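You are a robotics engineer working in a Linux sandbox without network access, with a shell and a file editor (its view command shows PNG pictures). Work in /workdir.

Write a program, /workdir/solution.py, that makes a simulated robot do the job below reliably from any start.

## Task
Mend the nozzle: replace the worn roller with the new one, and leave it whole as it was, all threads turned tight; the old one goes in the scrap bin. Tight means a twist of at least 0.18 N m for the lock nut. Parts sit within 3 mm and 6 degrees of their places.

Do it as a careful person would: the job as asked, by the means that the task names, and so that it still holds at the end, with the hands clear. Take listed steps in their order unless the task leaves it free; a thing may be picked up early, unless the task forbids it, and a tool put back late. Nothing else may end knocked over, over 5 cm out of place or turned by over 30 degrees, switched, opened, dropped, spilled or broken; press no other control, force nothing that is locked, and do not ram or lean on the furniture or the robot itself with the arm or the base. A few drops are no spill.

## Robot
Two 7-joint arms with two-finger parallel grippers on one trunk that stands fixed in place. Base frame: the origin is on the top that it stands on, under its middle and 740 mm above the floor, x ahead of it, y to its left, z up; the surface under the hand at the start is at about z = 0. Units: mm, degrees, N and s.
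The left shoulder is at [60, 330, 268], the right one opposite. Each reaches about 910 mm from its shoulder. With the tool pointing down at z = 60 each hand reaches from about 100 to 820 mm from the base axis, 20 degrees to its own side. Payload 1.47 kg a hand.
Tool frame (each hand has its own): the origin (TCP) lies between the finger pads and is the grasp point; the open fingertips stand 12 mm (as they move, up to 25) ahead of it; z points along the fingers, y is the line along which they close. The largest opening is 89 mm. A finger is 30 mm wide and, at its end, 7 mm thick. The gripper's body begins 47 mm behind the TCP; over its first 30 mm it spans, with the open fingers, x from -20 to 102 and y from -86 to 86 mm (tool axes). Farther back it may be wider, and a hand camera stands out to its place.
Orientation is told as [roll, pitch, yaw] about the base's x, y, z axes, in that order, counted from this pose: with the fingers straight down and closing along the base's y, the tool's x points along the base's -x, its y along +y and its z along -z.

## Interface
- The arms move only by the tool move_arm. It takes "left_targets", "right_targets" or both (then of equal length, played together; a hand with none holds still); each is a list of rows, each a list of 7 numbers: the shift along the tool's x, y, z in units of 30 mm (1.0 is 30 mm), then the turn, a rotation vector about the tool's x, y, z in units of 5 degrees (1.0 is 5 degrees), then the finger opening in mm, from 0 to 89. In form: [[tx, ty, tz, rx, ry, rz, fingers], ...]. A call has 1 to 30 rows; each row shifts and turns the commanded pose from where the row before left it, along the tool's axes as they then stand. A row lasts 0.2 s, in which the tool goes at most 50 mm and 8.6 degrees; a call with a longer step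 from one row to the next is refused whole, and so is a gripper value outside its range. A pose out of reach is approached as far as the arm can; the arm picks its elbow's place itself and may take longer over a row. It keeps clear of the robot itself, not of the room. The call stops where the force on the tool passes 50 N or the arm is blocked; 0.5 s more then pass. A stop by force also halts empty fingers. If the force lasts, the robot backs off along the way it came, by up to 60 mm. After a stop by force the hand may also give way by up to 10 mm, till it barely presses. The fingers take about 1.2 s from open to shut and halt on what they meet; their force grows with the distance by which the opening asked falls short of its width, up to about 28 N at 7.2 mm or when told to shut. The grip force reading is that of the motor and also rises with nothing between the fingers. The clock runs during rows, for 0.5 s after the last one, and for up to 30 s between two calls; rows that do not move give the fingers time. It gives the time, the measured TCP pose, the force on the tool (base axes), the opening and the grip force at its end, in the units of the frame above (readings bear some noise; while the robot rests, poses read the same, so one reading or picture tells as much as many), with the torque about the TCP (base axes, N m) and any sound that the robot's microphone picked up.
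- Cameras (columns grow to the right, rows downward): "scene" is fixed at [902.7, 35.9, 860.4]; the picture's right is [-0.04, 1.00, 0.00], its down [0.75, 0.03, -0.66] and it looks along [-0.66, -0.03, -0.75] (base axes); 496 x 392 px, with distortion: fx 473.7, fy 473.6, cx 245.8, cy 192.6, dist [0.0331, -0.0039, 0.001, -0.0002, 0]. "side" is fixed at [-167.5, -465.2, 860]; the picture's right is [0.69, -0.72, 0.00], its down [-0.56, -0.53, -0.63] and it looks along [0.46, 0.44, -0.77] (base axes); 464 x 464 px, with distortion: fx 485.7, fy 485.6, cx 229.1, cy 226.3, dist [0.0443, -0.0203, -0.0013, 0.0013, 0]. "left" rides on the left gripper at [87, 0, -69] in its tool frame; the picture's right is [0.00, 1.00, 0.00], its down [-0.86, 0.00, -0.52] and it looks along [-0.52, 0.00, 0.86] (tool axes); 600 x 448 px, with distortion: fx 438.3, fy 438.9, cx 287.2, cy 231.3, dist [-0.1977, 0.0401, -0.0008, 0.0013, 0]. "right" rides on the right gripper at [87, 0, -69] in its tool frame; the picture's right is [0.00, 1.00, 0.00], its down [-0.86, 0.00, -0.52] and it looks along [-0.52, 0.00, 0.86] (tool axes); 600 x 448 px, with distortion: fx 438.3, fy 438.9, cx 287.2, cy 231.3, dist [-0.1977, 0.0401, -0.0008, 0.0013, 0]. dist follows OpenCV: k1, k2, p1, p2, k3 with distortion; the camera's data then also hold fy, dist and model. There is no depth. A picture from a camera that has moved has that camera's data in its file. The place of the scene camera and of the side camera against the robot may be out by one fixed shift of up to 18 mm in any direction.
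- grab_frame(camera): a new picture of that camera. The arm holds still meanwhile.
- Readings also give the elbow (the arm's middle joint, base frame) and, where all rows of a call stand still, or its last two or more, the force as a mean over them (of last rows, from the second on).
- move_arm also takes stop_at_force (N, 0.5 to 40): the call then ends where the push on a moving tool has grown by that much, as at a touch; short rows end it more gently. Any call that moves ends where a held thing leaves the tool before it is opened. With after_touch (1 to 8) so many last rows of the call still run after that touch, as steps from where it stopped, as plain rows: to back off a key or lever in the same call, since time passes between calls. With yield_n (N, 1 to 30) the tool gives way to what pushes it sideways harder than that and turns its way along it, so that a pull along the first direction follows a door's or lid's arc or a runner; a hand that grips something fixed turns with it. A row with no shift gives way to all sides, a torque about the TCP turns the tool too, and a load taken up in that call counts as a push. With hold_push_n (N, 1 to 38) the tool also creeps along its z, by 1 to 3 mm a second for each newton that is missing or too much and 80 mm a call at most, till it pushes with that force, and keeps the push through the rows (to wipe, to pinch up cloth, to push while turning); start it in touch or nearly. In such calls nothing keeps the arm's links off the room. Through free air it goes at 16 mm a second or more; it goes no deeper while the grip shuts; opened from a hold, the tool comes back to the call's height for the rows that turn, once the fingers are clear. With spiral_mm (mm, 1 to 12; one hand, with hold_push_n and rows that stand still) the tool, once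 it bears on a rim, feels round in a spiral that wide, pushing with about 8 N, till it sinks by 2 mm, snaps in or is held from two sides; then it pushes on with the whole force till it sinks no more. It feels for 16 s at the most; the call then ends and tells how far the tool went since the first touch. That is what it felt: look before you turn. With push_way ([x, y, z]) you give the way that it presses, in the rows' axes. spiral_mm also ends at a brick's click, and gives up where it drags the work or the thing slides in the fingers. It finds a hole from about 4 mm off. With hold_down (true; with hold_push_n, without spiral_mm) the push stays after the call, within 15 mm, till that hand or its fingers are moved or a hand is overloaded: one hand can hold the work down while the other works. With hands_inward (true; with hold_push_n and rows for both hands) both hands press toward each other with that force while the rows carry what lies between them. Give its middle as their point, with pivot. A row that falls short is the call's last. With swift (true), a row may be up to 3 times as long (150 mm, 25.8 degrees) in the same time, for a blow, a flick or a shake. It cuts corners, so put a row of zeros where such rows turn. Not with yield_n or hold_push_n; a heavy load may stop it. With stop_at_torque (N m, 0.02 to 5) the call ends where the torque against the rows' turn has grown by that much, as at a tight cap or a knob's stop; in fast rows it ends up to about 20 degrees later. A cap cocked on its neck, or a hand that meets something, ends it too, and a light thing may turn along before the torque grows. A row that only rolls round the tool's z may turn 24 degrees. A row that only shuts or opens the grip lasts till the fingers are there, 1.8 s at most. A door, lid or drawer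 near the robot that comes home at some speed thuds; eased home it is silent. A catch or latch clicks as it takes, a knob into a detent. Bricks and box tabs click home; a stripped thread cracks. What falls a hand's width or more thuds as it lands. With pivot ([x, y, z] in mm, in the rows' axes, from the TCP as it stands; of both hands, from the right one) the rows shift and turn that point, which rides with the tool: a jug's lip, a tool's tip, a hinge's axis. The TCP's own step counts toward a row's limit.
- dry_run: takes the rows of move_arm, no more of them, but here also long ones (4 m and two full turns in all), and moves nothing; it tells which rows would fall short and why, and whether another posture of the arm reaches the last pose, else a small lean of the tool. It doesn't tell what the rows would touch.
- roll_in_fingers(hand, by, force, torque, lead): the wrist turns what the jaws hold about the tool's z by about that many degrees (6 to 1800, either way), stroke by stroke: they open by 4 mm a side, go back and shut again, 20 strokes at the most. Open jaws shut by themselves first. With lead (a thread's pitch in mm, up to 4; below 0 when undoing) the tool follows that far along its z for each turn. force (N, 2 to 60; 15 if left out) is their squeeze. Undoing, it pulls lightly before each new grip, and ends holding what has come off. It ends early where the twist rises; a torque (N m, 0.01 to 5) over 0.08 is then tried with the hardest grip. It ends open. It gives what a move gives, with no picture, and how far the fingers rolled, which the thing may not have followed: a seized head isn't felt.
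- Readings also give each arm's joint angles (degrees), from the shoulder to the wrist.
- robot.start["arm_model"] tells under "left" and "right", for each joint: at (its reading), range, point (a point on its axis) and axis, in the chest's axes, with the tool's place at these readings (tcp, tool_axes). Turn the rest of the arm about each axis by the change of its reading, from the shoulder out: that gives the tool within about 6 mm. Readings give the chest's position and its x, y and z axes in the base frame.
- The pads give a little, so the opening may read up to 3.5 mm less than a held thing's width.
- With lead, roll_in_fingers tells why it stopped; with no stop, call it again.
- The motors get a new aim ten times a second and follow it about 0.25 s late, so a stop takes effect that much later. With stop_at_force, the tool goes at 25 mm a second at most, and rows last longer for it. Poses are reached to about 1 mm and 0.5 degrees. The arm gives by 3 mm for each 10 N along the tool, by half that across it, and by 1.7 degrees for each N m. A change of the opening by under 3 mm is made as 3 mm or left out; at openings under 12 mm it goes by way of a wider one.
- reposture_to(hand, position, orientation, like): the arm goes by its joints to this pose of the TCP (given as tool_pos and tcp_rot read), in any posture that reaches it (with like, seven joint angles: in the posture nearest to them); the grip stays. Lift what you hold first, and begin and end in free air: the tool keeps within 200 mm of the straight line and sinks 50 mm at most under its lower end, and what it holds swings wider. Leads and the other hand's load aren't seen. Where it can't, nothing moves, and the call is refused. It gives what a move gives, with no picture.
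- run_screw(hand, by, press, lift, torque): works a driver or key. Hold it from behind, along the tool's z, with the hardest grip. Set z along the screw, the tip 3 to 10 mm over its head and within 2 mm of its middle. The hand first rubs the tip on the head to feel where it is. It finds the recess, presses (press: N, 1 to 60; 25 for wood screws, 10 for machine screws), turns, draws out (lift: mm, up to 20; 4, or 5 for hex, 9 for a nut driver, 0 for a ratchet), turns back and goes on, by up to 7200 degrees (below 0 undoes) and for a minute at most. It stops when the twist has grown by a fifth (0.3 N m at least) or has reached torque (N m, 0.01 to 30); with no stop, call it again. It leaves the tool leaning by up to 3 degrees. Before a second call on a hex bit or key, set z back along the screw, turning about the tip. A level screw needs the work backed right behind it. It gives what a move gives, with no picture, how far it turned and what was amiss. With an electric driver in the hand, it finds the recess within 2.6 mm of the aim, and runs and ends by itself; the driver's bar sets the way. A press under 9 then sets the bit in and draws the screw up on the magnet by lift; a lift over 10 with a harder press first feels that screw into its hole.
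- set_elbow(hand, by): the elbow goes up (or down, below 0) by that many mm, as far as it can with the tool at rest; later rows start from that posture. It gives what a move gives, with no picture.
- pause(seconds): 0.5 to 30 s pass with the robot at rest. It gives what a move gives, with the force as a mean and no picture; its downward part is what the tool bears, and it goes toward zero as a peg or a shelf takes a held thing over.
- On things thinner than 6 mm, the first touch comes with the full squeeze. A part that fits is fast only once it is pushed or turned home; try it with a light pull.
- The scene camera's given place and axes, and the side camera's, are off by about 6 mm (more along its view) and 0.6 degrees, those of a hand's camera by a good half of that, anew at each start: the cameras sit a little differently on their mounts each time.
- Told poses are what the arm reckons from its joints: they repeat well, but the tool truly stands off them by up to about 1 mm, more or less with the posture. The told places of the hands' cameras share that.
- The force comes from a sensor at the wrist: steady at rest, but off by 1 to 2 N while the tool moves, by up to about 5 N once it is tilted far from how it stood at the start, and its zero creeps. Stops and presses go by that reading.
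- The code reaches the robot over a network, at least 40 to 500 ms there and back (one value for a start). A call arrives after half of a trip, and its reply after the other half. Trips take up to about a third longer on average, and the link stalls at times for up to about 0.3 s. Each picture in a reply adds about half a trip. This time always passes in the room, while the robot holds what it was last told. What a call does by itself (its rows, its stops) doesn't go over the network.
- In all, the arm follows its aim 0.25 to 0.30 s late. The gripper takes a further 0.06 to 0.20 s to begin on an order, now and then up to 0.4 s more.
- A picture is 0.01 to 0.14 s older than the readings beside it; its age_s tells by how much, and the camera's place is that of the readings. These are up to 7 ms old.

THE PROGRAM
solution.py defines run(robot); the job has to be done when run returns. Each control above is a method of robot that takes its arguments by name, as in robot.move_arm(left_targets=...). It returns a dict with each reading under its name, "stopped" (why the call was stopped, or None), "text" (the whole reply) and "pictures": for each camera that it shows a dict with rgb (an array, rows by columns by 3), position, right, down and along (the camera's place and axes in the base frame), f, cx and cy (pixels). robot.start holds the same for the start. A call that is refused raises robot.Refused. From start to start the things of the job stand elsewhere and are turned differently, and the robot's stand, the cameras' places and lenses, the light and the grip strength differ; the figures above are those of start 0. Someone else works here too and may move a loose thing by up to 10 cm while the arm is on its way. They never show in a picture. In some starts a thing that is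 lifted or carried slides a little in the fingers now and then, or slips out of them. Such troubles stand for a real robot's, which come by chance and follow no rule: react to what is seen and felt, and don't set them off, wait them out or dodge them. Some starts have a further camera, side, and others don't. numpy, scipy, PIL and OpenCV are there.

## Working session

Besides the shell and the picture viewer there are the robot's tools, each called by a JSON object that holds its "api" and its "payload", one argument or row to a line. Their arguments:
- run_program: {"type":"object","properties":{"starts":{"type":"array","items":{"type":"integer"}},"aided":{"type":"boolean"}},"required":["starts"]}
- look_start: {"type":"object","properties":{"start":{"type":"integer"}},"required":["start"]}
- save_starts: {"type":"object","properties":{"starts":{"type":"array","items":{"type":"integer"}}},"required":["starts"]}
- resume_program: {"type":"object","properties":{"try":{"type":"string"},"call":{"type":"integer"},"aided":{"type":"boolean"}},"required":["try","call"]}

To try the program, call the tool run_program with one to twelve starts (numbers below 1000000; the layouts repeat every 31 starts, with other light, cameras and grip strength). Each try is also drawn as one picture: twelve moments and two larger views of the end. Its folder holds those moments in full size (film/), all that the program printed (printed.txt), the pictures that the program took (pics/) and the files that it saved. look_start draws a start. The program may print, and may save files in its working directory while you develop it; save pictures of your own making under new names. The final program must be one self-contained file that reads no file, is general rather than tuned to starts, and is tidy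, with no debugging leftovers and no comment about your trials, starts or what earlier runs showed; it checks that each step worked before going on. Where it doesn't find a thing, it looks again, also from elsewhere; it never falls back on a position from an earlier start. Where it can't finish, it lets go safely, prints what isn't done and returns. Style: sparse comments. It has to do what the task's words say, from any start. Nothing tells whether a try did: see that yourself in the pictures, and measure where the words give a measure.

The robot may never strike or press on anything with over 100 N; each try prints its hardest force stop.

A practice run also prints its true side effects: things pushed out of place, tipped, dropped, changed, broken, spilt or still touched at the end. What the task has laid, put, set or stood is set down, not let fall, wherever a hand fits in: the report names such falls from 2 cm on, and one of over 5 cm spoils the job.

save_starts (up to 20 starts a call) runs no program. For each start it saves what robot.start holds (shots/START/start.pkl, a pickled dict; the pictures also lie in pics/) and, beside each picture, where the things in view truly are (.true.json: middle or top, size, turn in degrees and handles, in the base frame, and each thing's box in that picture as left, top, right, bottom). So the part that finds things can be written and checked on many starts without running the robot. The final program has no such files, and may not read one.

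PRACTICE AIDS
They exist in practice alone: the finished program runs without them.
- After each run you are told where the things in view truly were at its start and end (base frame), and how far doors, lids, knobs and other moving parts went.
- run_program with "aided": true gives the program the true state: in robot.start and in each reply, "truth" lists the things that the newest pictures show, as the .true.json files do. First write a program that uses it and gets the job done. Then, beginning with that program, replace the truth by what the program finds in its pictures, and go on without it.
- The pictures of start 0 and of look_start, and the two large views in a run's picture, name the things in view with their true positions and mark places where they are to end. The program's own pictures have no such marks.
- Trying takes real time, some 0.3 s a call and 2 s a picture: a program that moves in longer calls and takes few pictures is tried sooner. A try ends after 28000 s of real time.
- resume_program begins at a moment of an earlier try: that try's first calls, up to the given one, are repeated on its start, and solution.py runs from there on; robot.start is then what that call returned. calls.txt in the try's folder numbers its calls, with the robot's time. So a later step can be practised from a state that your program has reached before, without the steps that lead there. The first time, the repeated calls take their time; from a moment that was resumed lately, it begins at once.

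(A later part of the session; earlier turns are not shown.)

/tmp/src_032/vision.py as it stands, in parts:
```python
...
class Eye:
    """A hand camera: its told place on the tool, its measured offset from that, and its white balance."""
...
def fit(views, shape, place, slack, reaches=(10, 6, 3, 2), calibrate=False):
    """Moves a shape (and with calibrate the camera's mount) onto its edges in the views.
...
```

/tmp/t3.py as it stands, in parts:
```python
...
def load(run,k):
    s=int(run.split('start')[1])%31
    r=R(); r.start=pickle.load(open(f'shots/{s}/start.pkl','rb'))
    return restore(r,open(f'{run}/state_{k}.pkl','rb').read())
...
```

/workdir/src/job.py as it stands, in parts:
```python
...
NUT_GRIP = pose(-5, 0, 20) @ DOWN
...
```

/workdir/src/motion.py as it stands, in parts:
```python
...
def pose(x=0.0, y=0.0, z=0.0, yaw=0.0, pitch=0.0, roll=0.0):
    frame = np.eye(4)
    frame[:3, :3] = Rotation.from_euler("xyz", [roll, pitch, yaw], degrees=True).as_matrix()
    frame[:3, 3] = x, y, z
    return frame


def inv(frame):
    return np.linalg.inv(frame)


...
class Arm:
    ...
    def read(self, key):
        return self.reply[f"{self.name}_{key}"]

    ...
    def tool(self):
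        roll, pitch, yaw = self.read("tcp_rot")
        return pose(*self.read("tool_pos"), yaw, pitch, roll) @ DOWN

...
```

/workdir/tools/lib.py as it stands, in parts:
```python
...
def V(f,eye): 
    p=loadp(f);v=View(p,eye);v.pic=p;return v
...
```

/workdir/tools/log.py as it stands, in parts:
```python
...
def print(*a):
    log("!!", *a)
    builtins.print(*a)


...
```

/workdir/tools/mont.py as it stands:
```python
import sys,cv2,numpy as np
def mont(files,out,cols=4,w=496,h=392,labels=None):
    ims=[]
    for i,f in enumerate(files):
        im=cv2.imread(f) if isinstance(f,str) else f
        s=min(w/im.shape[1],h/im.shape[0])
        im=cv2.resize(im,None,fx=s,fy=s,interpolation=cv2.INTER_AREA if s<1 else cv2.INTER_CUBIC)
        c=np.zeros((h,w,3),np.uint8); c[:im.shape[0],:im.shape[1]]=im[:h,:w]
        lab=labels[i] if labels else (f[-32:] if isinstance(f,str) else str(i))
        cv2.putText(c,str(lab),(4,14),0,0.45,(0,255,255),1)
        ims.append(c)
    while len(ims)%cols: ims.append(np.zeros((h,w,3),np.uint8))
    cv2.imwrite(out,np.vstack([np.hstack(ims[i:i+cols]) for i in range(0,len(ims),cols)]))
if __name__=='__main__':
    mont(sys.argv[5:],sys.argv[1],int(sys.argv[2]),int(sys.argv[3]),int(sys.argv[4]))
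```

View /workdir/view/m.png

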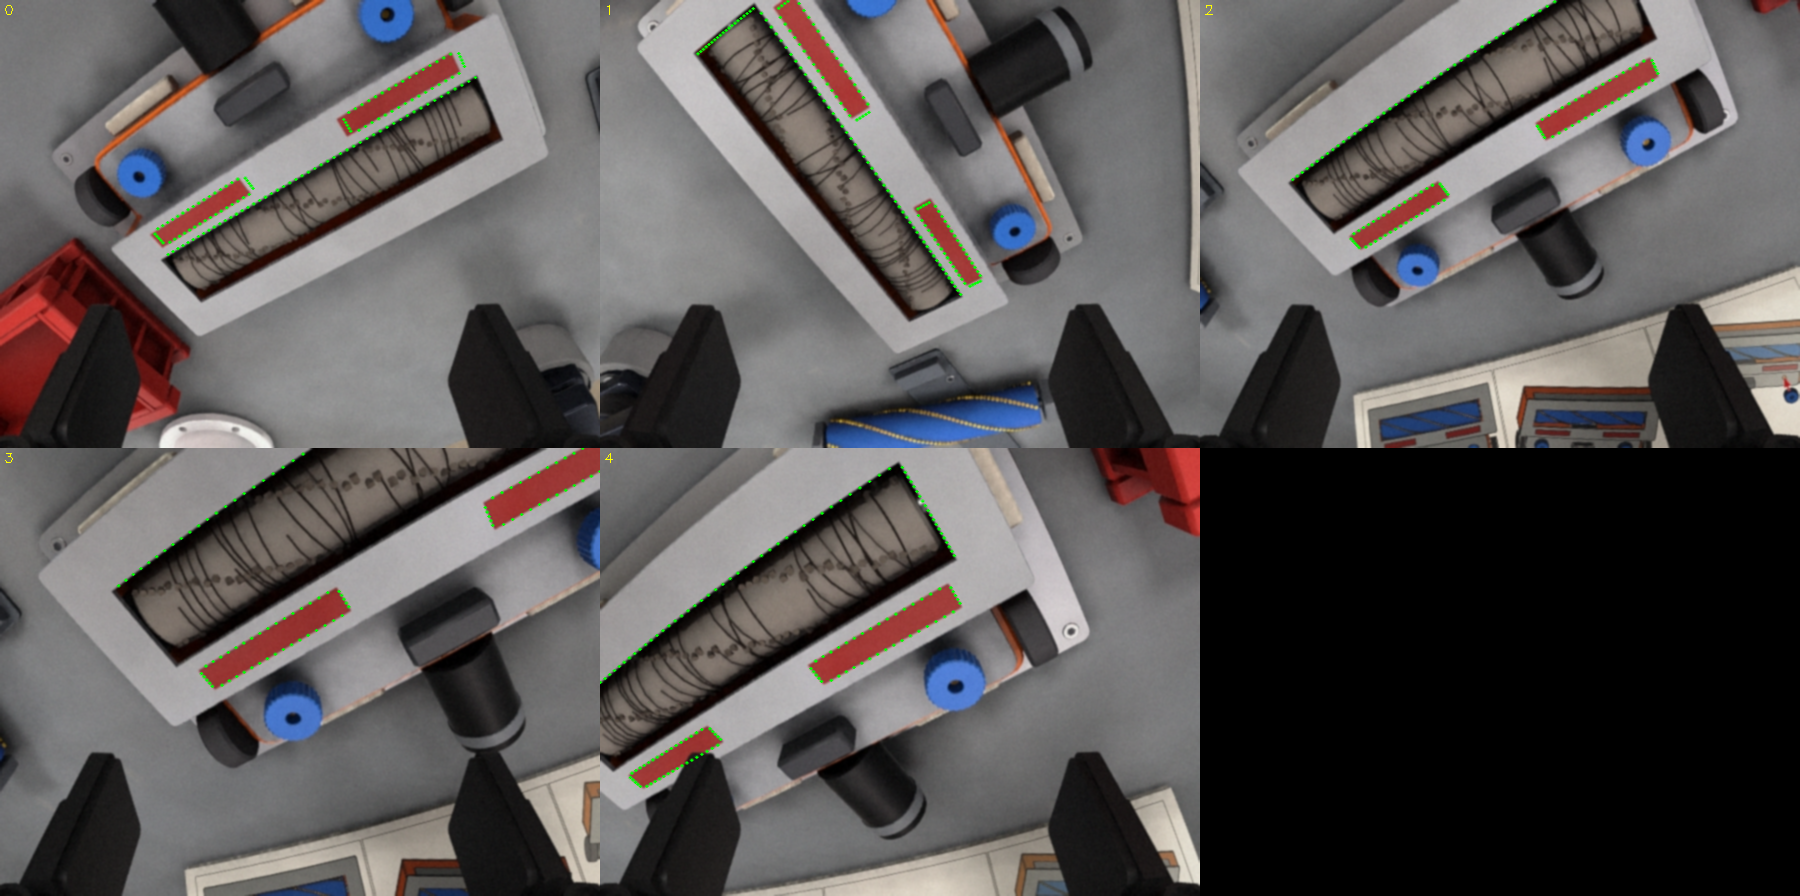

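```bash
cd /workdir; cat > /tmp/cal_prep.py <<'E'
exec(open('/workdir/tools/lib.py').read())
out=[]
for run in sorted(glob.glob('runs/02[69]*')+glob.glob('runs/03[27]*')):
    try: s=pickle.load(open(sorted(glob.glob(run+'/state*'))[0],'rb'))
    except Exception: continue
    fs=sorted(glob.glob(run+'/pics/*.png'),key=lambda f:int(f.split('/')[-1].split('_')[0]))
    for h in ('left','right'):
        ff=[f for f in fs if f.endswith(h+'.png') and not '/000' in f]
        J={f:json.load(open(f[:-4]+'.json')) for f in ff}
        cal=[f for f in ff if J[f]['position'][2]<300 and int(f.split('/')[-1].split('_')[0])<75][:5]
        held=[f for f in ff if 150<J[f]['position'][2]<215 and J[f]['along'][1]<-0.45 and abs(J[f]['position'][0]-352)<8]
        e=Eye(); e.mount,e.gain=s['eyes'][h]; good=[]
        for f in held:
            v=V(f,e); g=v.tool@inv(NUT_GRIP)
            q,sc=fit([v],nut_shape,g,(4,2,3,0.3,5,0.01),(30,16,8,4,2))
            if sc>0.45: good.append(f); break
        out.append(dict(run=run,h=h,cal=cal,held=good,gain=e.gain,mount=e.mount,nozzle=s['nozzle']))
pickle.dump(out,open('/tmp/cal.pkl','wb')); print(len(out),sum(bool(o['held']) for o in out))
E
python3 /tmp/cal_prep.py
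cat > /tmp/cal_t.py <<'E'
exec(open('/workdir/tools/lib.py').read())
from multiprocessing import Pool
S=(10, 10, 0.01, 0.01, 0.01, 2)
def one(o):
    res=[]
    rng=np.random.default_rng(1)
    start=pose(*(o['nozzle'][:2,3]+rng.normal(0,3,2)),0,rng.normal(0,0.7))
    for variant in ([(16,10,6,3,2)],[(16,10,6,3,2),(10,6,3,2)],[(16,10,10,6,6,4,3)],[(16,10,6,6)]):
        e=Eye(); e.gain=o['gain']; vs=[V(f,e) for f in o['cal']]; p=start
        for r in variant: p,sc=fit(vs,plate_shape,p,S,r,True)
        lat=np.nan
        for f in o['held']:
            v=V(f,e); g=v.tool@inv(NUT_GRIP); q,_=fit([v],nut_shape,g,(4,2,3,0.3,5,0.01),(30,16,8,4,2)); lat=(inv(g)@q)[1,3]
        res.append((sc,lat,e.mount[0,3]))
    return res
if __name__=='__main__':
    O=pickle.load(open('/tmp/cal.pkl','rb'))
    with Pool(2) as P: R=np.array(P.map(one,O))
    for o,r in zip(O,R):
        if np.ptp(r[:,2])>0.4 or abs(r[0,1])>0.65 or r[0,0]<0.93: print(o['run'][5:],o['h'],r.ravel(),round(o['mount'][0,3],1))
    print(np.nanstd(R[:,:,1],0),np.nanmean(R[:,:,1],0),R[:,:,0].mean(0))
E
time python3 /tmp/cal_t.py
```

```text
96 71
026_start4 right [ 0.99  0.7  -1.36  0.99  0.71 -1.31  0.99  0.7  -1.35  0.99  0.72 -1.35] -1.4
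029_start18 left [ 0.91 -0.06  1.65  0.91 -0.04  1.71  0.91 -0.03  1.69  0.92  0.04  1.79] 1.6
029_start4 right [ 0.99  0.78 -1.13  0.99  0.8  -1.09  0.99  0.76 -1.16  0.99  0.78 -1.13] -1.1
037_start60 right [ 0.92 -0.18  2.17  0.92 -0.18  2.17  0.92 -0.12  2.26  0.92  0.04  2.49] 2.2
037_start61 left [0.96  nan 3.6  0.96  nan 3.73 0.96  nan 3.25 0.96  nan 2.77] 3.6
037_start61 right [ 0.91 -1.72 -4.04  0.91 -1.78 -4.14  0.9  -1.54 -3.74  0.93 -0.77 -2.49] -4.0
[0.35 0.36 0.33 0.29] [0.09 0.09 0.09 0.1 ] [0.96 0.96 0.96 0.96]
real	0m50.842s
user	1m34.444s
sys	0m2.774s
```

```bash
cd /workdir; sed -i 's/for variant in (.*):/for variant in ([(16,10,6,3,2)],[(16,10,6,6)],[(16,10,8)],[(16,10,10)]):/; s/res.append((sc,lat,e.mount\[0,3\]))/res.append((sc,lat,e.mount[0,3],*((inv(g)@q)[[0,2],3] if o["held"] else (np.nan,np.nan)),p[0,3]-352))/; s/if np.ptp.*: print(\(.*\)r.ravel()/if np.ptp(r[:,2])>0.6 or abs(r[:,1]).max()>0.6: print(\1r[:,:3].ravel()/' /tmp/cal_t.py; cat >> /tmp/cal_t.py <<'E'
    for k in (3,4,5): print(np.nanmean(R[:,:,k],0),np.nanstd(R[:,:,k],0))
    print(R[:,:,0].min(0))
E
python3 /tmp/cal_t.py
```

```text
026_start10 right [0.96 0.63 1.8  0.96 0.6  1.76 0.96 0.6  1.75 0.96 0.6  1.75] 1.8
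026_start4 right [ 0.99  0.7  -1.36  0.99  0.72 -1.35  0.99  0.72 -1.33  0.99  0.74 -1.32] -1.4
029_start4 right [ 0.99  0.78 -1.13  0.99  0.78 -1.13  0.99  0.79 -1.11  0.99  0.81 -1.09] -1.1
032_start20 right [0.97  nan 2.34 0.97  nan 2.35 0.79  nan 1.58 0.82  nan 2.12] 2.3
037_start61 left [0.96  nan 3.6  0.96  nan 2.77 0.97  nan 2.71 0.97  nan 2.67] 3.6
037_start61 right [ 0.91 -1.72 -4.04  0.93 -0.77 -2.49  0.94 -0.63 -2.2   0.95 -0.5  -2.09] -4.0
[0.35 0.29 0.28 0.28] [0.09 0.1  0.11 0.11] [0.96 0.96 0.96 0.96]
[0.54 0.54 0.54 0.54] [0.68 0.69 0.7  0.7 ]
[-1.64 -1.67 -1.67 -1.67] [0.57 0.58 0.58 0.58]
[-0.04 -0.04 -0.04 -0.04] [0.51 0.5  0.5  0.5 ]
[0.91 0.92 0.79 0.82]
```

```bash
cd /workdir; sed -i 's/for variant in (.*):/for variant in ([(16,10,6,6)],[(16,10,10,6)]):/' /tmp/cal_t.py; python3 /tmp/cal_t.py; grep -h "^plate\|^spiral\|^rebased\|^set" runs/037*/log.txt | cut -c1-95 | head -70
```

```text
026_start10 right [0.96 0.6  1.76 0.96 0.6  1.76] 1.8
026_start4 right [ 0.99  0.72 -1.35  0.99  0.71 -1.34] -1.4
029_start4 right [ 0.99  0.78 -1.13  0.99  0.78 -1.13] -1.1
037_start61 right [ 0.93 -0.77 -2.49  0.94 -0.72 -2.41] -4.0
[0.29 0.28] [0.1 0.1] [0.96 0.96]
[0.54 0.54] [0.69 0.7 ]
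[-1.67 -1.67] [0.58 0.58]
[-0.04 -0.04] [0.5 0.5]
[0.92 0.92]
plate -0.25 [l t660 p 353.1 67.6 64.3 F -1 0 0 T 0.18 -0.05 -0.02 w14.0 STOP]
set 0.1 [r t707 p 351.5 -2.3 76 F 0 1 0 T -0.04 0.03 0.03 w26.0 STOP]
set 3.96 [l t900 p 352.8 148.9 79.1 F -0 0 -1 T -0.09 -0.04 -0.03 w25.2 STOP]
spiral -1.02 [l t917 p 353.3 150.1 74.1 F -2 -0 5 T -0.04 -0.04 -0.08 w25.2]
rebased [l t920 p 353.1 150 75.2 F -0 0 -0 T -0.05 -0.07 -0.03 w31.2]
plate 14.69 [l t636 p 353.1 67.2 79.5 F -0 0 -0 T -0.05 -0.13 0 w14.0 STOP]
spiral -2.21 [l t655 p 353 69.9 62.6 F -1 1 5 T -0.11 -0.17 1.29 w14.7]
rebased [l t658 p 350.5 70.1 62.7 F -0 -1 -2 T -0.04 -0.04 0.05 w19.2]
set 4.55 [r t839 p 351.9 -1 79.8 F 0 -0 1 T 0.06 0.03 0.01 w25.2 STOP]
spiral -0.08 [r t856 p 351.3 -0.1 75.1 F 0 -1 6 T -0.04 0.03 -0.02 w25.2]
rebased [r t859 p 351.3 -0.1 76 F 0 -0 0 T 0.08 0.01 0 w31.1]
set -0.01 [l t1095 p 352.9 150.4 75.2 F -1 1 1 T -0.07 -0.13 0.01 w25.9 STOP]
plate 19.18 [r t620 p 351.6 -132.7 83.8 F -0 0 -1 T -0.01 -0.07 0.02 w14.0 STOP]
spiral 1.18 [r t623 p 352.3 -131.5 65.8 F 0 -0 1 T -0.04 0.01 0.02 w14.0 STOP]
set 0.32 [r t668 p 350.8 -202.7 75.6 F 0 -1 0 T 0.07 0.01 0 w25.2 STOP]
set -0.24 [l t854 p 351.2 -50 75.9 F 0 0 0 T -0.01 -0.03 0.01 w26.0 STOP]
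plate 0.52 [r t575 p 354.5 -31.5 65.5 F -0 -0 1 T 0.19 -0.13 -0.02 w14.0 STOP]
set -0.28 [r t609 p 353.2 -102.3 75 F -1 -0 1 T 0.01 -0.11 0 w25.9 STOP]
set 4.63 [l t808 p 354.4 49.7 80 F 1 0 1 T -0.02 0.19 0.01 w25.2 STOP]
spiral -0.37 [l t816 p 352.2 52.5 74.9 F 1 0 6 T -0.02 0.18 0.04 w25.2 STOP]
plate 0.95 [r t645 p 352.7 -82.4 65.9 F -1 2 1 T 0.02 -0.02 -0.03 w14.0 STOP]
set -0.15 [r t685 p 351.7 -152.2 75.3 F -0 0 1 T -0.04 -0.01 0 w26.1 STOP]
set 3.93 [l t870 p 353.6 0.1 80.5 F -1 -1 1 T 0.07 0.06 0.01 w25.4 STOP]
spiral -1.29 [l t879 p 351.9 -0.7 75.3 F -1 -0 6 T 0.03 0.07 0.04 w25.4 STOP]
plate 1.22 [l t640 p 353.5 18 70.5 F -0 0 2 T 0.22 0.04 0.08 w14.0 STOP]
set 0.16 [r t684 p 351.7 -51.6 75.5 F -0 0 0 T -0.02 -0.04 -0.01 w26.0 STOP]
set 3.98 [l t935 p 353.5 100.2 79.1 F 0 0 1 T 0 0.06 0 w25.2 STOP]
spiral -0.62 [l t943 p 351.2 101.1 74.5 F -1 1 6 T -0.08 0.05 0 w25.2 STOP]
plate 17.89 [r t649 p 350.9 -32.7 83.8 F 0 -0 -1 T 0.01 -0.12 0.04 w14.0 STOP]
spiral -0.41 [r t668 p 352.5 -29.5 65.5 F 0 0 4 T -0.09 0.03 -0.27 w14.0]
rebased [r t672 p 352.3 -29.6 66.4 F -0 -0 0 T 0.05 -0.03 -0.01 w20.4]
plate 21.38 [r t744 p 351.5 -31.3 82.9 F -0 -0 -1 T 0.06 -0.06 0 w14.0 STOP]
spiral 2.68 [r t749 p 353 -29.9 64.2 F -1 -0 2 T -0.11 -0.1 -0.05 w14.0 STOP]
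set 3.51 [r t798 p 351 -102.4 79.1 F -0 0 -0 T -0.01 -0.03 0 w26.0 STOP]
spiral -0.96 [r t816 p 350.3 -103.4 74.7 F 0 0 5 T 0.07 -0.04 -0.02 w26.0]
rebased [r t819 p 350.2 -103.3 75.7 F -0 -0 -0 T 0.03 0 -0.01 w30.8]
set -0.19 [l t1019 p 352.5 49.5 75.6 F -1 0 -0 T 0.06 -0.13 -0.01 w25.2 STOP]
plate -0.7 [r t622 p 354.3 -30.3 64.5 F 0 -1 0 T 0.21 -0.02 0 w14.1 STOP]
set 4.25 [r t654 p 352.5 -98.9 79.8 F 0 -1 0 T 0.09 0.03 -0.01 w26.0 STOP]
spiral -0.75 [r t662 p 352.9 -99.8 74.8 F -0 -1 6 T 0.13 -0.06 -0.02 w26.0 STOP]
set 0.08 [l t882 p 352.7 50.6 74.8 F -0 1 1 T -0.07 0.03 0.02 w25.3 STOP]
plate 0.23 [l t747 p 352.3 19.1 65.3 F -1 0 -1 T -0.07 -0.11 -0.03 w14.0 STOP]
set 0.09 [r t800 p 351.1 -53.1 75.8 F -0 -0 1 T 0.03 0.02 0 w25.2 STOP]
set 0.09 [l t1009 p 352.3 99.7 76.1 F -0 -1 -1 T 0.07 -0.11 -0.02 w25.9 STOP]
plate 0.2 [r t574 p 352.4 -29.4 64.8 F 1 -0 -1 T 0.11 0.1 0.04 w14.1 STOP]
set -0.37 [r t638 p 351.3 -102.6 75.8 F 2 0 -1 T -0.02 0.22 0 w25.5 STOP]
set 0.09 [l t825 p 351.7 49.7 75.6 F 1 0 0 T -0.15 0.05 0.04 w25.2 STOP]
plate 0.24 [r t599 p 352.1 -31.1 64.9 F 0 -1 -2 T 0.13 -0.03 0 w14.1 STOP]
set 0.27 [r t641 p 351.2 -102.6 75.3 F -0 -1 -0 T 0.12 -0.02 0.01 w25.9 STOP]
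set 4.94 [l t823 p 354 49.5 80.7 F -1 -0 1 T 0.08 -0.06 -0.01 w25.9 STOP]
spiral -0.27 [l t831 p 353.1 50.8 75.5 F -1 -1 6 T 0.12 -0.04 -0.02 w25.9 STOP]
plate 1.78 [l t630 p 352.4 69.4 67 F -1 -0 0 T 0.12 -0.09 -0.01 w14.0 STOP]
```

```bash
cd /workdir; wc -l src/*.py tools/log.py; cat tools/build.sh; cat tools/sub.py; cat src/motion.py
```

```text
  159 src/hand.py
  757 src/job.py
  172 src/motion.py
  177 src/parts.py
  211 src/vision.py
   54 tools/log.py
 1530 total
#!/bin/bash
# build.sh dev [extra files] | final
cd /workdir
if [ "$1" = final ]; then cat src/{motion,vision,parts,hand,job}.py | grep -v '#D$' > solution.py
else shift; cat src/{motion,vision,parts,hand,job}.py tools/log.py "$@" > solution.py; fi
python3 -m py_compile solution.py && wc -l solution.py
def sub(f,a,b):
    f='/workdir/src/'+f+'.py';s=open(f).read();assert s.count(a)==1,(a,s.count(a));open(f,'w').write(s.replace(a,b))
def block(f,start,end,new):
    f='/workdir/src/'+f+'.py';s=open(f).read();assert s.count(start)==1,(start,s.count(start));i=s.index(start);j=s.index(end,i+1) if end else len(s);open(f,'w').write(s[:i]+new+s[j:])
import contextlib
import itertools
import math

import cv2
import numpy as np
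from scipy.spatial.transform import Rotation

DOWN = np.diag([-1.0, 1.0, -1.0, 1.0])
TIME_LIMIT, TRIES = 3000, 14
SHOULDERS = {"left": (60, 330), "right": (60, -330)}


def pose(x=0.0, y=0.0, z=0.0, yaw=0.0, pitch=0.0, roll=0.0):
    frame = np.eye(4)
    frame[:3, :3] = Rotation.from_euler("xyz", [roll, pitch, yaw], degrees=True).as_matrix()
    frame[:3, 3] = x, y, z
    return frame


def inv(frame):
    return np.linalg.inv(frame)


def apply(frame, points):
    return np.asarray(points, float) @ frame[:3, :3].T + frame[:3, 3]


def heading(frame):
    return math.degrees(math.atan2(-frame[0, 1], frame[1, 1]))


def lean(frame):
    return math.degrees(math.acos(np.clip(frame[2, 2], -1, 1)))


def apart(one, other):
    return math.hypot(*(one[:2, 3] - other[:2, 3]))


def turn_of(frame):
    return Rotation.from_matrix(frame[:3, :3]).as_rotvec(degrees=True)


def step_pose(six):
    frame = np.eye(4)
    frame[:3, :3] = Rotation.from_rotvec(six[3:], degrees=True).as_matrix()
    frame[:3, 3] = six[:3]
    return frame


def raised(frame, by):
    return pose(z=by) @ frame


def at_height(frame, z):
    return raised(frame, z - frame[2, 3])


def wrapped(angle, period=360):
    return (angle + period / 2) % period - period / 2


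class OutOfTime(Exception):
    pass


class Setback(Exception):
    """A try at a step went wrong; the step can be taken up again."""


class Arm:
    """One arm; `aim` tracks the commanded tool pose that the rows are relative to."""

    def __init__(self, robot, name):
        self.robot, self.name = robot, name
        self.reply = robot.start
        self.deadline = robot.start["t"] + TIME_LIMIT
        self.aim, self.adrift = self.tool, False
        self.opening = 0.0 if self.read("grasp_force") > 5 else min(self.width, 89.0)

    def read(self, key):
        return self.reply[f"{self.name}_{key}"]

    @property
    def tool(self):
        roll, pitch, yaw = self.read("tcp_rot")
        return pose(*self.read("tool_pos"), yaw, pitch, roll) @ DOWN

    @property
    def width(self):
        return self.read("grip_width")

    @property
    def force(self):
        return np.array(self.reply.get(f"{self.name}_mean force", self.read("ft_force")), float)

    def wrist_turn(self, frame):
        """Heading counted from the wrist's end stop, and the bearing of that stop."""
        x, y = SHOULDERS[self.name]
        stop = math.degrees(math.atan2(frame[1, 3] - y, frame[0, 3] - x))
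        return (heading(frame) - stop) % 360, stop

    def path(self, goal, step, turn):
        """Poses from the aim to the goal, wide of the arm's base and turning the way that the wrist allows."""
        start = self.aim
        joint = self.read("joint angles")[6]
        wound = (180 + joint if self.name == "left" else 180 - joint) + self.wrist_turn(start)[1]
        yaw0 = wound + wrapped(heading(start) - wound)
        yaw1 = sum(self.wrist_turn(goal))
        shift = goal[:3, 3] - start[:3, 3]
        if abs(wrapped(yaw1 - yaw0)) < 5 and np.linalg.norm(shift[:2]) < 50:
            yaw1 = yaw0 + wrapped(yaw1 - yaw0)
        lean0 = pose(yaw=-yaw0) @ start
        lean = turn_of(inv(lean0) @ pose(yaw=-yaw1) @ goal)
        base = np.array(SHOULDERS[self.name])
        closest = min(np.linalg.norm(start[:2, 3] - base), np.linalg.norm(goal[:2, 3] - base), 240)
        line = start[:3, 3] + np.outer(np.linspace(0, 1, 41), shift)
        out = line[:, :2] - base
        line[:, :2] = base + out * np.maximum(closest / np.linalg.norm(out, axis=1, keepdims=True), 1)
        way = np.r_[0, np.cumsum(np.linalg.norm(np.diff(line, axis=0), axis=1) + 1e-9)]
        count = max(math.ceil(way[-1] / step), math.ceil((abs(yaw1 - yaw0) + np.linalg.norm(lean)) / turn))
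        frames = [start]
        for share in np.arange(1, count + 1) / count:
            frame = pose(yaw=yaw0 + share * (yaw1 - yaw0)) @ lean0 @ step_pose([0, 0, 0, *(share * lean)])
            frame[:3, 3] = [np.interp(share * way[-1], way, axis) for axis in line.T]
            frames.append(frame)
        return frames

    def play(self, rows, **options):
        """Runs rows of (mm, degrees, opening); true if they were stopped or fell short."""
        if self.reply["t"] > self.deadline:
            raise OutOfTime
        scaled = [[float(v) for v in np.divide(row, [30, 30, 30, 5, 5, 5, 1])] for row in rows]
        self.reply = self.robot.move_arm(**{f"{self.name}_targets": scaled}, **options)
        self.opening = rows[-1][6]
        pivot = pose(*options.get("pivot", (0, 0, 0)))
        before = self.aim
        for row in rows:
            self.aim = self.aim @ pivot @ step_pose(row[:6]) @ inv(pivot)
        miss = inv(self.aim) @ self.tool
        miss = np.r_[miss[:3, 3], turn_of(miss)]
        short = np.linalg.norm(miss[:3]) > 6 or np.linalg.norm(miss[3:]) > 4
        if self.reply["stopped"] or "hold_push_n" in options or short:
            self.aim = self.tool
        elif np.linalg.norm(self.force) < 4:
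            far = np.linalg.norm(self.aim[:3, 3] - before[:3, 3]) > 60 or np.linalg.norm(miss[:3]) > 1.5
            self.aim = self.aim @ step_pose(miss * (0.7 if far else 0.25))
        return bool(self.reply["stopped"]) or (short and "hold_push_n" not in options)

    def reposture(self, position, orientation, like):
        self.adrift = False
        self.reply = self.robot.reposture_to(hand=self.name, position=position, orientation=orientation, like=like)
        self.aim = self.tool

    def move(self, *goals, opening=None, step=45.0, turn=8.0, rest=0, **options):
        if self.adrift:  # a spiral that runs out leaves the commanded pose off the true one
            self.reposture(raised(self.tool, 1)[:3, 3].tolist(), self.read("tcp_rot"), self.read("joint angles"))
            log("rebased", self)  #D
        opening = self.opening if opening is None else opening
        for goal in goals:
            frames = self.path(goal, step, turn)
            steps = [inv(a) @ b for a, b in zip(frames, frames[1:])]
            rows = [[*s[:3, 3], *turn_of(s), opening] for s in steps] + [[0] * 6 + [opening]] * rest
            for first in range(0, len(rows), 30):
                if self.play(rows[first:first + 30], **options):
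                    return True
        return False

    def fingers(self, opening):
        self.play([[0] * 6 + [opening]] * 3)
        return self.width
```

```bash
cd /workdir; cat src/vision.py
```

```text
# ---------------------------------------------------------------- pictures

LIGHT, RED, BLUE, TAN = np.array([[1 / 3, 1 / 3, 1 / 3], [1, -1, 0], [-1, 0, 1], [-0.7, 2, -0.6]])
CAMERA = pose(87, 0, -69, pitch=-31.1) @ pose(yaw=90)


class Eye:
    """A hand camera: its told place on the tool, its measured offset from that, and its white balance."""

    def __init__(self, told=CAMERA):
        self.told, self.mount, self.gain = told, np.eye(4), None


def camera_frame(picture):
    left, _, right = np.linalg.svd(np.array([picture[k] for k in ("right", "down", "along")], float).T)
    frame = pose(*picture["position"])
    frame[:3, :3] = left @ right
    return frame


def shares(rgb):
    return np.moveaxis(rgb / (rgb.sum(2, keepdims=True) + 30), 2, 0)


class View:
    def __init__(self, picture, eye):
        self.eye, self.told = eye, camera_frame(picture)
        self.lens = np.array([[picture["f"], 0, picture["cx"]], [0, picture["fy"], picture["cy"]], [0, 0, 1]])
        self.dist = np.array(picture["dist"], float)
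        rgb = cv2.GaussianBlur(np.asarray(picture["rgb"], np.float32), (0, 0), 0.8)
        if eye.gain is None:
            lit = rgb[(rgb.min(2) > 45) & (rgb.max(2) < 240)]
            eye.gain = 1 / np.median(lit / lit.mean(1, keepdims=True), axis=0)
        self.rgb = rgb * eye.gain

    @property
    def frame(self):
        return self.told @ self.eye.mount

    @property
    def tool(self):
        """The tool pose that goes with this picture."""
        return self.told @ inv(self.eye.told)

    def project(self, points):
        local = apply(inv(self.frame), points)
        depth = np.maximum(local[:, 2], 1.0)
        x, y = np.clip(local[:, 0] / depth, -1.3, 1.3), np.clip(local[:, 1] / depth, -1.3, 1.3)
        k1, k2, p1, p2, k3 = self.dist
        r = x * x + y * y
        radial = 1 + r * (k1 + r * (k2 + r * k3))
        bent = np.c_[x * radial + 2 * p1 * x * y + p2 * (r + 2 * x * x),
                     y * radial + p1 * (r + 2 * y * y) + 2 * p2 * x * y]
        return bent * np.diag(self.lens)[:2] + self.lens[:2, 2]

    def inside(self, pixels, margin=2):
        return ((pixels >= margin) & (pixels < np.array(self.rgb.shape[1::-1]) - 1 - margin)).all(-1)

    def rays(self, pixels):
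        flat = cv2.undistortPointsIter(np.asarray(pixels, float).reshape(-1, 1, 2), self.lens, self.dist,
                                       None, None, (cv2.TERM_CRITERIA_COUNT, 20, 0)).reshape(-1, 2)
        return np.c_[flat, np.ones(len(flat))] @ self.frame[:3, :3].T

    def onto(self, pixels, z):
        rays, origin = self.rays(pixels), self.frame[:3, 3]
        return origin + rays * ((z - origin[2]) / np.minimum(rays[:, 2], -0.05))[:, None]

    @property
    def red(self):
        r, g, b = shares(self.rgb)
        return (r - g > 0.17) & (g - b < 0.07)

    @property
    def blue(self):
        r, g, b = shares(self.rgb)
        return (b - r > 0.16) & (b - g > 0.06)

    def tan(self, least):
        r, g, b = shares(cv2.GaussianBlur(self.rgb, (0, 0), 1.2))
        mask = (g - b > least) & (g - b < 0.05) & (r - g < 0.08)
        return cv2.morphologyEx(mask.astype(np.uint8), cv2.MORPH_OPEN, np.ones((9, 9), np.uint8))

    def blobs(self, mask, z, bridge=1):
        """Outlines laid onto a height, as (place with y along the length, length, width)."""
        mask = cv2.morphologyEx(mask.astype(np.uint8), cv2.MORPH_CLOSE, np.ones((bridge, bridge), np.uint8))
        found = []
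        for contour in cv2.findContours(mask, cv2.RETR_EXTERNAL, cv2.CHAIN_APPROX_NONE)[0]:
            if len(contour) >= 20:
                middle, size, angle = cv2.minAreaRect(self.onto(contour, z)[:, :2].astype(np.float32))
                found.append((pose(*middle, z, angle - 90 * (size[0] > size[1])), max(size), min(size)))
        return found

    def nearer(self, place, share):
        """The place slid along its line of sight to that share of its distance."""
        return pose(*(share - 1) * (place[:3, 3] - self.frame[:3, 3])) @ place


# ---------------------------------------------------------------- edge models
# An edge sample is a point, its tangent, a point within the shape and the colour that is stronger within.

def line(start, end, within, colour, spacing=4.0):
    start, end = np.array(start, float), np.array(end, float)
    length = np.linalg.norm(end - start)
    count = max(2, round(length / spacing))
    points = start + np.outer((np.arange(count) + 1) / (count + 1), end - start)
    return np.c_[points, np.tile(np.r_[(end - start) / length, within, colour], (count, 1))]


def rectangle(x0, x1, y0, y1, z, colour):
    corners = [(x0, y0, z), (x1, y0, z), (x1, y1, z), (x0, y1, z)]
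    within = np.mean(corners, axis=0)
    return np.vstack([line(corners[i - 1], corners[i], within, colour, 4.0 if i % 2 == 0 else 2.0) for i in range(4)])


def brinks(camera, x0, x1, y0, y1, z, colour, hollow=False):
    """Those sides of a top's or a hole's outline that hide their own wall from the camera."""
    edges = rectangle(x0, x1, y0, y1, z, colour)
    outward = np.cross(edges[:, 3:6], [0, 0, -1 if hollow else 1])
    return edges[((camera - edges[:, :3]) * outward).sum(1) < 0.15 * (camera[2] - z)]


def arc(middle, radius, within, colour, facing=0.0, half=math.pi, count=24):
    angles = facing + half * np.linspace(-1, 1, count + 2)[1:-1]
    out = np.c_[np.cos(angles), np.sin(angles), np.zeros(count)]
    return np.c_[middle + radius * out, -out[:, 1], out[:, 0], out[:, 2], np.tile(np.r_[within, colour], (count, 1))]


def cylinder(camera, radius, low, high, colour, spacing=4.0, faces=True):
    """The outline of a cylinder along z as seen from the camera, with or without its end faces."""
    facing = math.atan2(camera[1], camera[0])
    seen = math.acos(min(radius / max(math.hypot(*camera[:2]), 1e-6), 1.0))
    within = (0, 0, (low + high) / 2)
    edges = []
    for end, z in ((-1, low), (1, high)):
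        middle = np.array([0, 0, z])
        if faces and end * (camera[2] - z) > 0:
            edges.append(arc(middle, radius, middle, colour, facing + math.pi, math.pi - seen))
        elif seen:
            edges.append(arc(middle, radius, within, colour, facing, seen, 16))
        if seen:
            x, y = radius * math.cos(facing + end * seen), radius * math.sin(facing + end * seen)
            edges.append(line((x, y, low), (x, y, high), within, colour, spacing))
    return np.vstack(edges)


def beside(edges, camera, radius, low, high):
    """The samples whose lines of sight pass by a cylinder along z."""
    sight = edges[:, :3] - camera
    ends = np.sort((np.array([low, high]) - camera[2]) / (sight[:, 2:] + 1e-9), axis=1)
    nearest = np.clip(-(sight[:, :2] @ camera[:2]) / ((sight[:, :2] ** 2).sum(1) + 1e-9), *ends.T)
    return edges[np.linalg.norm(camera[:2] + nearest[:, None] * sight[:, :2], axis=1) > radius]


def match(view, place, edges, reach):
    """Seeks each sample's edge across its direction. Gives points, normals, offsets and the count in view."""
    points = apply(place, edges[:, :3])
    pixels = view.project(points)
    keep = view.inside(pixels, 4)
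    if not keep.any():
        return np.zeros((0, 3)), np.zeros((0, 2)), np.zeros(0), 0
    edges, points, pixels = edges[keep], points[keep], pixels[keep]
    along = view.project(apply(place, edges[:, :3] + 0.2 * edges[:, 3:6])) - pixels
    normals = along[:, ::-1] * [1, -1] / (np.linalg.norm(along, axis=1, keepdims=True) + 1e-9)
    normals *= np.sign(((pixels - view.project(apply(place, edges[:, 6:9]))) * normals).sum(1))[:, None]
    steps = np.arange(-reach - 2, reach + 3)
    probes = (pixels[:, None] + steps[None, :, None] * normals[:, None]).astype(np.float32)
    colours = cv2.remap(view.rgb, probes, None, cv2.INTER_LINEAR, borderMode=cv2.BORDER_REPLICATE)
    profile = (colours * edges[:, None, 9:]).sum(2)
    fall = (profile[:, :-2] - profile[:, 2:]) / 2
    before, here, after = fall[:, :-2], fall[:, 1:-1], fall[:, 2:]
    peaks = np.where((here >= before) & (here >= after), here, 0)
    best = np.argmax(peaks * np.exp(-0.5 * (steps[2:-2] / reach) ** 2), axis=1)
    before, here, after, peak = (a[np.arange(len(best)), best] for a in (before, here, after, peaks))
    offsets = best - reach + 0.5 * (after - before) / np.maximum(2 * here - before - after, 1e-6)
    good = peak > 4.0
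    return points[good], normals[good], ((pixels * normals).sum(1) + offsets)[good], len(points)


def fit(views, shape, place, slack, reaches=(10, 6, 3, 2), calibrate=False):
    """Moves a shape (and with calibrate the camera's mount) onto its edges in the views.

    slack is the expected error of the place along and about its own axes. Gives the place and the
    share of samples in view that found their edge.
    """
    start, eye = place, views[0].eye
    slack = np.r_[slack, [6, 6, 12, 1, 1, 1] if calibrate else []]
    change, score = np.zeros(len(slack)), 0.0
    mount = eye.mount

    def misses(change, matches):
        if calibrate:
            eye.mount = mount @ step_pose(change[6:])
        moved = start @ step_pose(change[:6]) @ inv(place)
        return np.concatenate([(view.project(apply(moved, points)) * normals).sum(1) - offsets
                               for view, (points, normals, offsets, _) in zip(views, matches)])

    for reach in reaches:
        matches = [match(v, place, shape(apply(inv(place), v.frame[:3, 3])), reach) for v in views]
        if sum(len(m[0]) for m in matches) < 12:
            return place, 0.0
        for _ in range(4):
            miss = misses(change, matches)
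            slopes = np.array([misses(change + 0.01 * unit, matches) - miss for unit in np.eye(len(slack))]).T / 0.01
            weights = 0.25 / (1 + (miss / (0.25 * reach)) ** 2)
            change = change - np.linalg.solve(slopes.T @ (slopes * weights[:, None]) + np.diag(slack ** -2.0),
                                              slopes.T @ (miss * weights) + change / slack ** 2)
        score = (np.abs(misses(change, matches)) < 1.5).sum() / sum(m[3] for m in matches)
        place = start @ step_pose(change[:6])
    return place, score
```

```bash
cd /workdir; cat src/parts.py
```

```text
# ---------------------------------------------------------------- the parts
# Nozzle and plate share a frame: origin on the table under the tab, x toward the neck, y along the roller.

STUD_Y, STUD_TOP, DECK_Z, SHELF_Z, RIM_Z, PLATE_Z = 76.0, 47.5, 34.0, 37.0, 52.0, 55.0
WHEEL, BOSS = (12.5, -5.5, 5.5), (6.1, -12.1, -5.5)
NUT_STANDS, NUT_SEATED, NUT_LOOSE = 12.1, 49.1, 55.0
SEAT = pose(-68.0, 0, 36.0)
DRUM_RADIUS, DRUM_HALF, ROLLER_HALF, TUFT_RADIUS, TUFT_TWIST = 19.0, 99.5, 115.5, 21.3, 1.385
BIN_X, BIN_Y, BIN_Z, BIN_FLOOR = 70.0, 145.0, 70.0, 8.0
ALONG_Y = pose(roll=-90)
FLAT, LEVEL, FREE = (4, 4, 0.01, 0.01, 0.01, 3), (8, 8, 8, 6, 0.01, 6), (8, 8, 8, 6, 6, 6)

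STRIPS = np.vstack([rectangle(-41.9, -31, y, y + 65, PLATE_Z + 0.3, RED) for y in (-95.1, 30.1)])
HOLES = np.vstack([arc((0, y, SHELF_Z), 3.8, (0, y, SHELF_Z), -LIGHT) for y in (-STUD_Y, STUD_Y)])


def plate_shape(camera):
    return np.vstack([STRIPS, brinks(camera, -87.9, -48.2, -102, 102, PLATE_Z, -LIGHT, hollow=True)])


def held_plate_shape(camera):
    return np.vstack([STRIPS, HOLES])


def shell_shape(camera):
    edges = brinks(camera, -106.5, -29.7, -124, 124, RIM_Z, -BLUE)
    return edges[edges[:, 0] < -30]


def stud_shape(camera):
    return cylinder(camera, 2.9, SHELF_Z - 0.5, STUD_TOP, -BLUE, 1.5)


def bin_shape(camera):
    return brinks(camera, -BIN_X, BIN_X, -BIN_Y, BIN_Y, BIN_Z, RED)


def nut_shape(camera):
    edges = [beside(cylinder(camera, *one, BLUE, 2.5), camera, *other) for one, other in ((WHEEL, BOSS), (BOSS, WHEEL))]
    if abs(camera[2]) > 0.5 * np.linalg.norm(camera):
        face = np.array([0, 0, WHEEL[2] if camera[2] > 0 else BOSS[1]])
        edges.append(arc(face, 3.1, face, -BLUE))
    return np.vstack(edges)


def drum_shape(camera, colour=BLUE):
    edges = cylinder(apply(inv(ALONG_Y), camera), DRUM_RADIUS, -DRUM_HALF, DRUM_HALF, colour, faces=False)
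    edges[:, :9] = apply(ALONG_Y, edges[:, :9].reshape(-1, 3)).reshape(-1, 9)
    return edges


def worn_shape(camera):
    return drum_shape(camera, TAN)


def nut_height(slant):
    """How high the wheel's middle is when the nut touches the table at that slant."""
    sine, cosine = math.sin(math.radians(slant)), math.cos(math.radians(slant))
    return max(radius * sine - z * cosine for radius, *ends in (WHEEL, BOSS) for z in ends)


def at_hand(place, farthest):
    return 30 < place[0, 3] < farthest and abs(place[1, 3]) < 760


def best_fit(view, shape, guesses, slack, least):
    place, score = max((fit([view], shape, guess, slack) for guess in guesses), key=lambda f: f[1], default=(None, 0))
    return [place] if score > least else []


def find_plate(view):
    strips = [place for place, length, width in view.blobs(view.red, 40) if 50 < length < 80 and width < 18]
    guesses = []
    for one, other in itertools.permutations(strips, 2):
        x, y, _ = other[:3, 3] - one[:3, 3]
        if 105 < math.hypot(x, y) < 145:
            middle = pose(*(one[:3, 3] + other[:3, 3]) / 2, math.degrees(math.atan2(-x, y)))
            guesses.append(view.nearer(middle, 125.2 / math.hypot(x, y)) @ pose(36.5, 0, -PLATE_Z))
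    plates = best_fit(view, plate_shape, guesses, FREE, 0.6)
    flat = [plate @ pose(-50, 0, PLATE_Z) @ pose(pitch=math.degrees(plate[2, 0])) @ pose(50, 0, -PLATE_Z)
            for plate in plates if abs(plate[2, 0]) < 0.1]
    return best_fit(view, plate_shape, flat, LEVEL, 0.6) or plates


def find_bin(view):
    guesses = [at_height(place, 0) for place, length, width in view.blobs(view.red, BIN_Z, 5)
               if length > 1.8 * BIN_Y and width > 1.7 * BIN_X]
    return best_fit(view, bin_shape, guesses, (10, 10, 0.01, 0.01, 0.01, 5), 0.5)


def find_nuts(view):
    turns = [pose(), pose(pitch=180)] + [pose(yaw=yaw, pitch=90) for yaw in range(0, 360, 45)]
    nuts = []
    for place, length, width in view.blobs(view.blue, 30):
        if 14 < width < 38 and length < 62 and at_hand(place, 770):
            for guess in [place] if length < 40 else [place @ pose(y=end * (length - 27) / 2) for end in (-1, 1)]:
                nuts += (best_fit(view, nut_shape, [guess], (5, 5, 20, 2, 2, 1), 0.9)
                         or best_fit(view, nut_shape, [guess @ turn for turn in turns], (12, 12, 12, 12, 12, 12), 0.6))
    return nuts


def fit_nut(views, middle):
    """Tries all the ways that a nut can lie. Flat on the table, only one way up fits at its own height."""
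    turns = [(0, 0), (0, 180), *itertools.product(range(0, 360, 45), (44, 90, 136))]
    place, score = max((fit(views, nut_shape, pose(*middle, *turn), FREE) for turn in turns),
                       key=lambda f: f[1] + 0.05 * (lean(f[0]) < 15))
    if place[2, 3] > 16 or 30 < lean(place) < 150:
        return place, score
    guesses = [pose(*place[:2, 3], nut_height(slant), pitch=slant) for slant in (0, 180)]
    return max((fit(views, nut_shape, guess, (8, 8, 0.5, 0.5, 0.5, 0.5)) for guess in guesses), key=lambda f: f[1])


def find_leaflet(view, nozzle):
    """The middle of the leaflet's foot, from the two near corners of its warm white paper."""
    r, _, b = shares(cv2.GaussianBlur(view.rgb, (0, 0), 1.5))
    paper = (r - b > 0.02) & (view.rgb.mean(2) > 60)
    paper = cv2.morphologyEx(paper.astype(np.uint8), cv2.MORPH_OPEN, np.ones((7, 7), np.uint8))
    points = view.onto(np.argwhere(paper)[:, ::-1], 0) if paper.any() else np.zeros((0, 3))
    points = points[(np.abs(apply(inv(nozzle), points)[:, :2] - [180, 0]) < [120, 480]).all(1)]
    if not len(points):
        return []
    right, left = (points[np.argmin(points @ [1, slope, 0])] for slope in (0.6, -0.6))
    x, y, _ = left - right
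    return [pose(*(left + right) / 2, math.degrees(math.atan2(-x, y)))] * bool(390 < math.hypot(x, y) < 450)


def find_roller(view, masks, shape):
    guesses = [view.nearer(place, share) for mask in masks for place, length, width in view.blobs(mask, 30, 11)
               if 150 < length < 290 and 25 < width < 70 and at_hand(place, 505)
               for share in (1, 2.1 * DRUM_HALF / length)]
    return best_fit(view, shape, guesses, (8, 8, 15, 10, 0.01, 6), 0.5)


def find_new_roller(view):
    return find_roller(view, [view.blue], drum_shape)


def find_worn_roller(view):
    return find_roller(view, [view.tan(least) for least in (0.005, 0.011, 0.017)], worn_shape)


def squared(view, roller):
    """The roller's place turned about its axis to be square to its end blocks, going by its four tuft rows."""
    around, along = np.meshgrid(np.radians(np.arange(-180, 180, 3.0)), np.arange(-90, 90, 1.0))
    around, along = around.ravel(), along.ravel()
    normals = np.c_[np.sin(around), 0 * along, np.cos(around)]
    points = TUFT_RADIUS * normals + np.outer(along, [0, 1, 0])
    sight = apply(inv(roller), view.frame[:3, 3]) - points
    pixels = view.project(apply(roller, points))
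    seen = view.inside(pixels) & ((sight * normals).sum(1) > 0.6 * np.linalg.norm(sight, axis=1))
    r, g, b = view.rgb[tuple(pixels[seen].round().astype(int).T[::-1])].T
    weights = np.clip((r + g) / 2 - b + 20, 0, None) * (g > 50)
    phase = weights @ np.exp(4j * (around - np.radians(TUFT_TWIST * along))[seen])
    return roller @ pose(pitch=np.angle(phase, deg=True) / 4)


# ---------------------------------------------------------------- room on the table

TABLE_X, TABLE_Y, CELL = (60, 460), (-560, 560), 4
CELLS = np.mgrid[TABLE_X[0]:TABLE_X[1]:CELL, TABLE_Y[0]:TABLE_Y[1]:CELL, 0:1].reshape(3, -1).T
CELL_ROWS = len(range(*TABLE_X, CELL))


def bare_table(view):
    """For each cell, whether it is seen as part of a wide, plain, grey area."""
    rgb = cv2.GaussianBlur(view.rgb, (0, 0), 1.0) + 20
    light = np.log(rgb.mean(2))
    plain = (np.hypot(*np.gradient(light)) < 0.022) & (np.ptp(rgb, axis=2) < 0.25 * rgb.mean(2)) & (light > 3.9)
    _, labels, stats, _ = cv2.connectedComponentsWithStats(
        cv2.morphologyEx(plain.astype(np.uint8), cv2.MORPH_OPEN, np.ones((7, 7), np.uint8)), connectivity=4)
    wide = (stats[:, cv2.CC_STAT_AREA] > 0.06 * plain.size)[labels] & (labels > 0)
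    pixels = view.project(CELLS)
    bare = view.inside(pixels)
    bare[bare] = wide[tuple(pixels[bare].round().astype(int).T[::-1])]
    return bare
```

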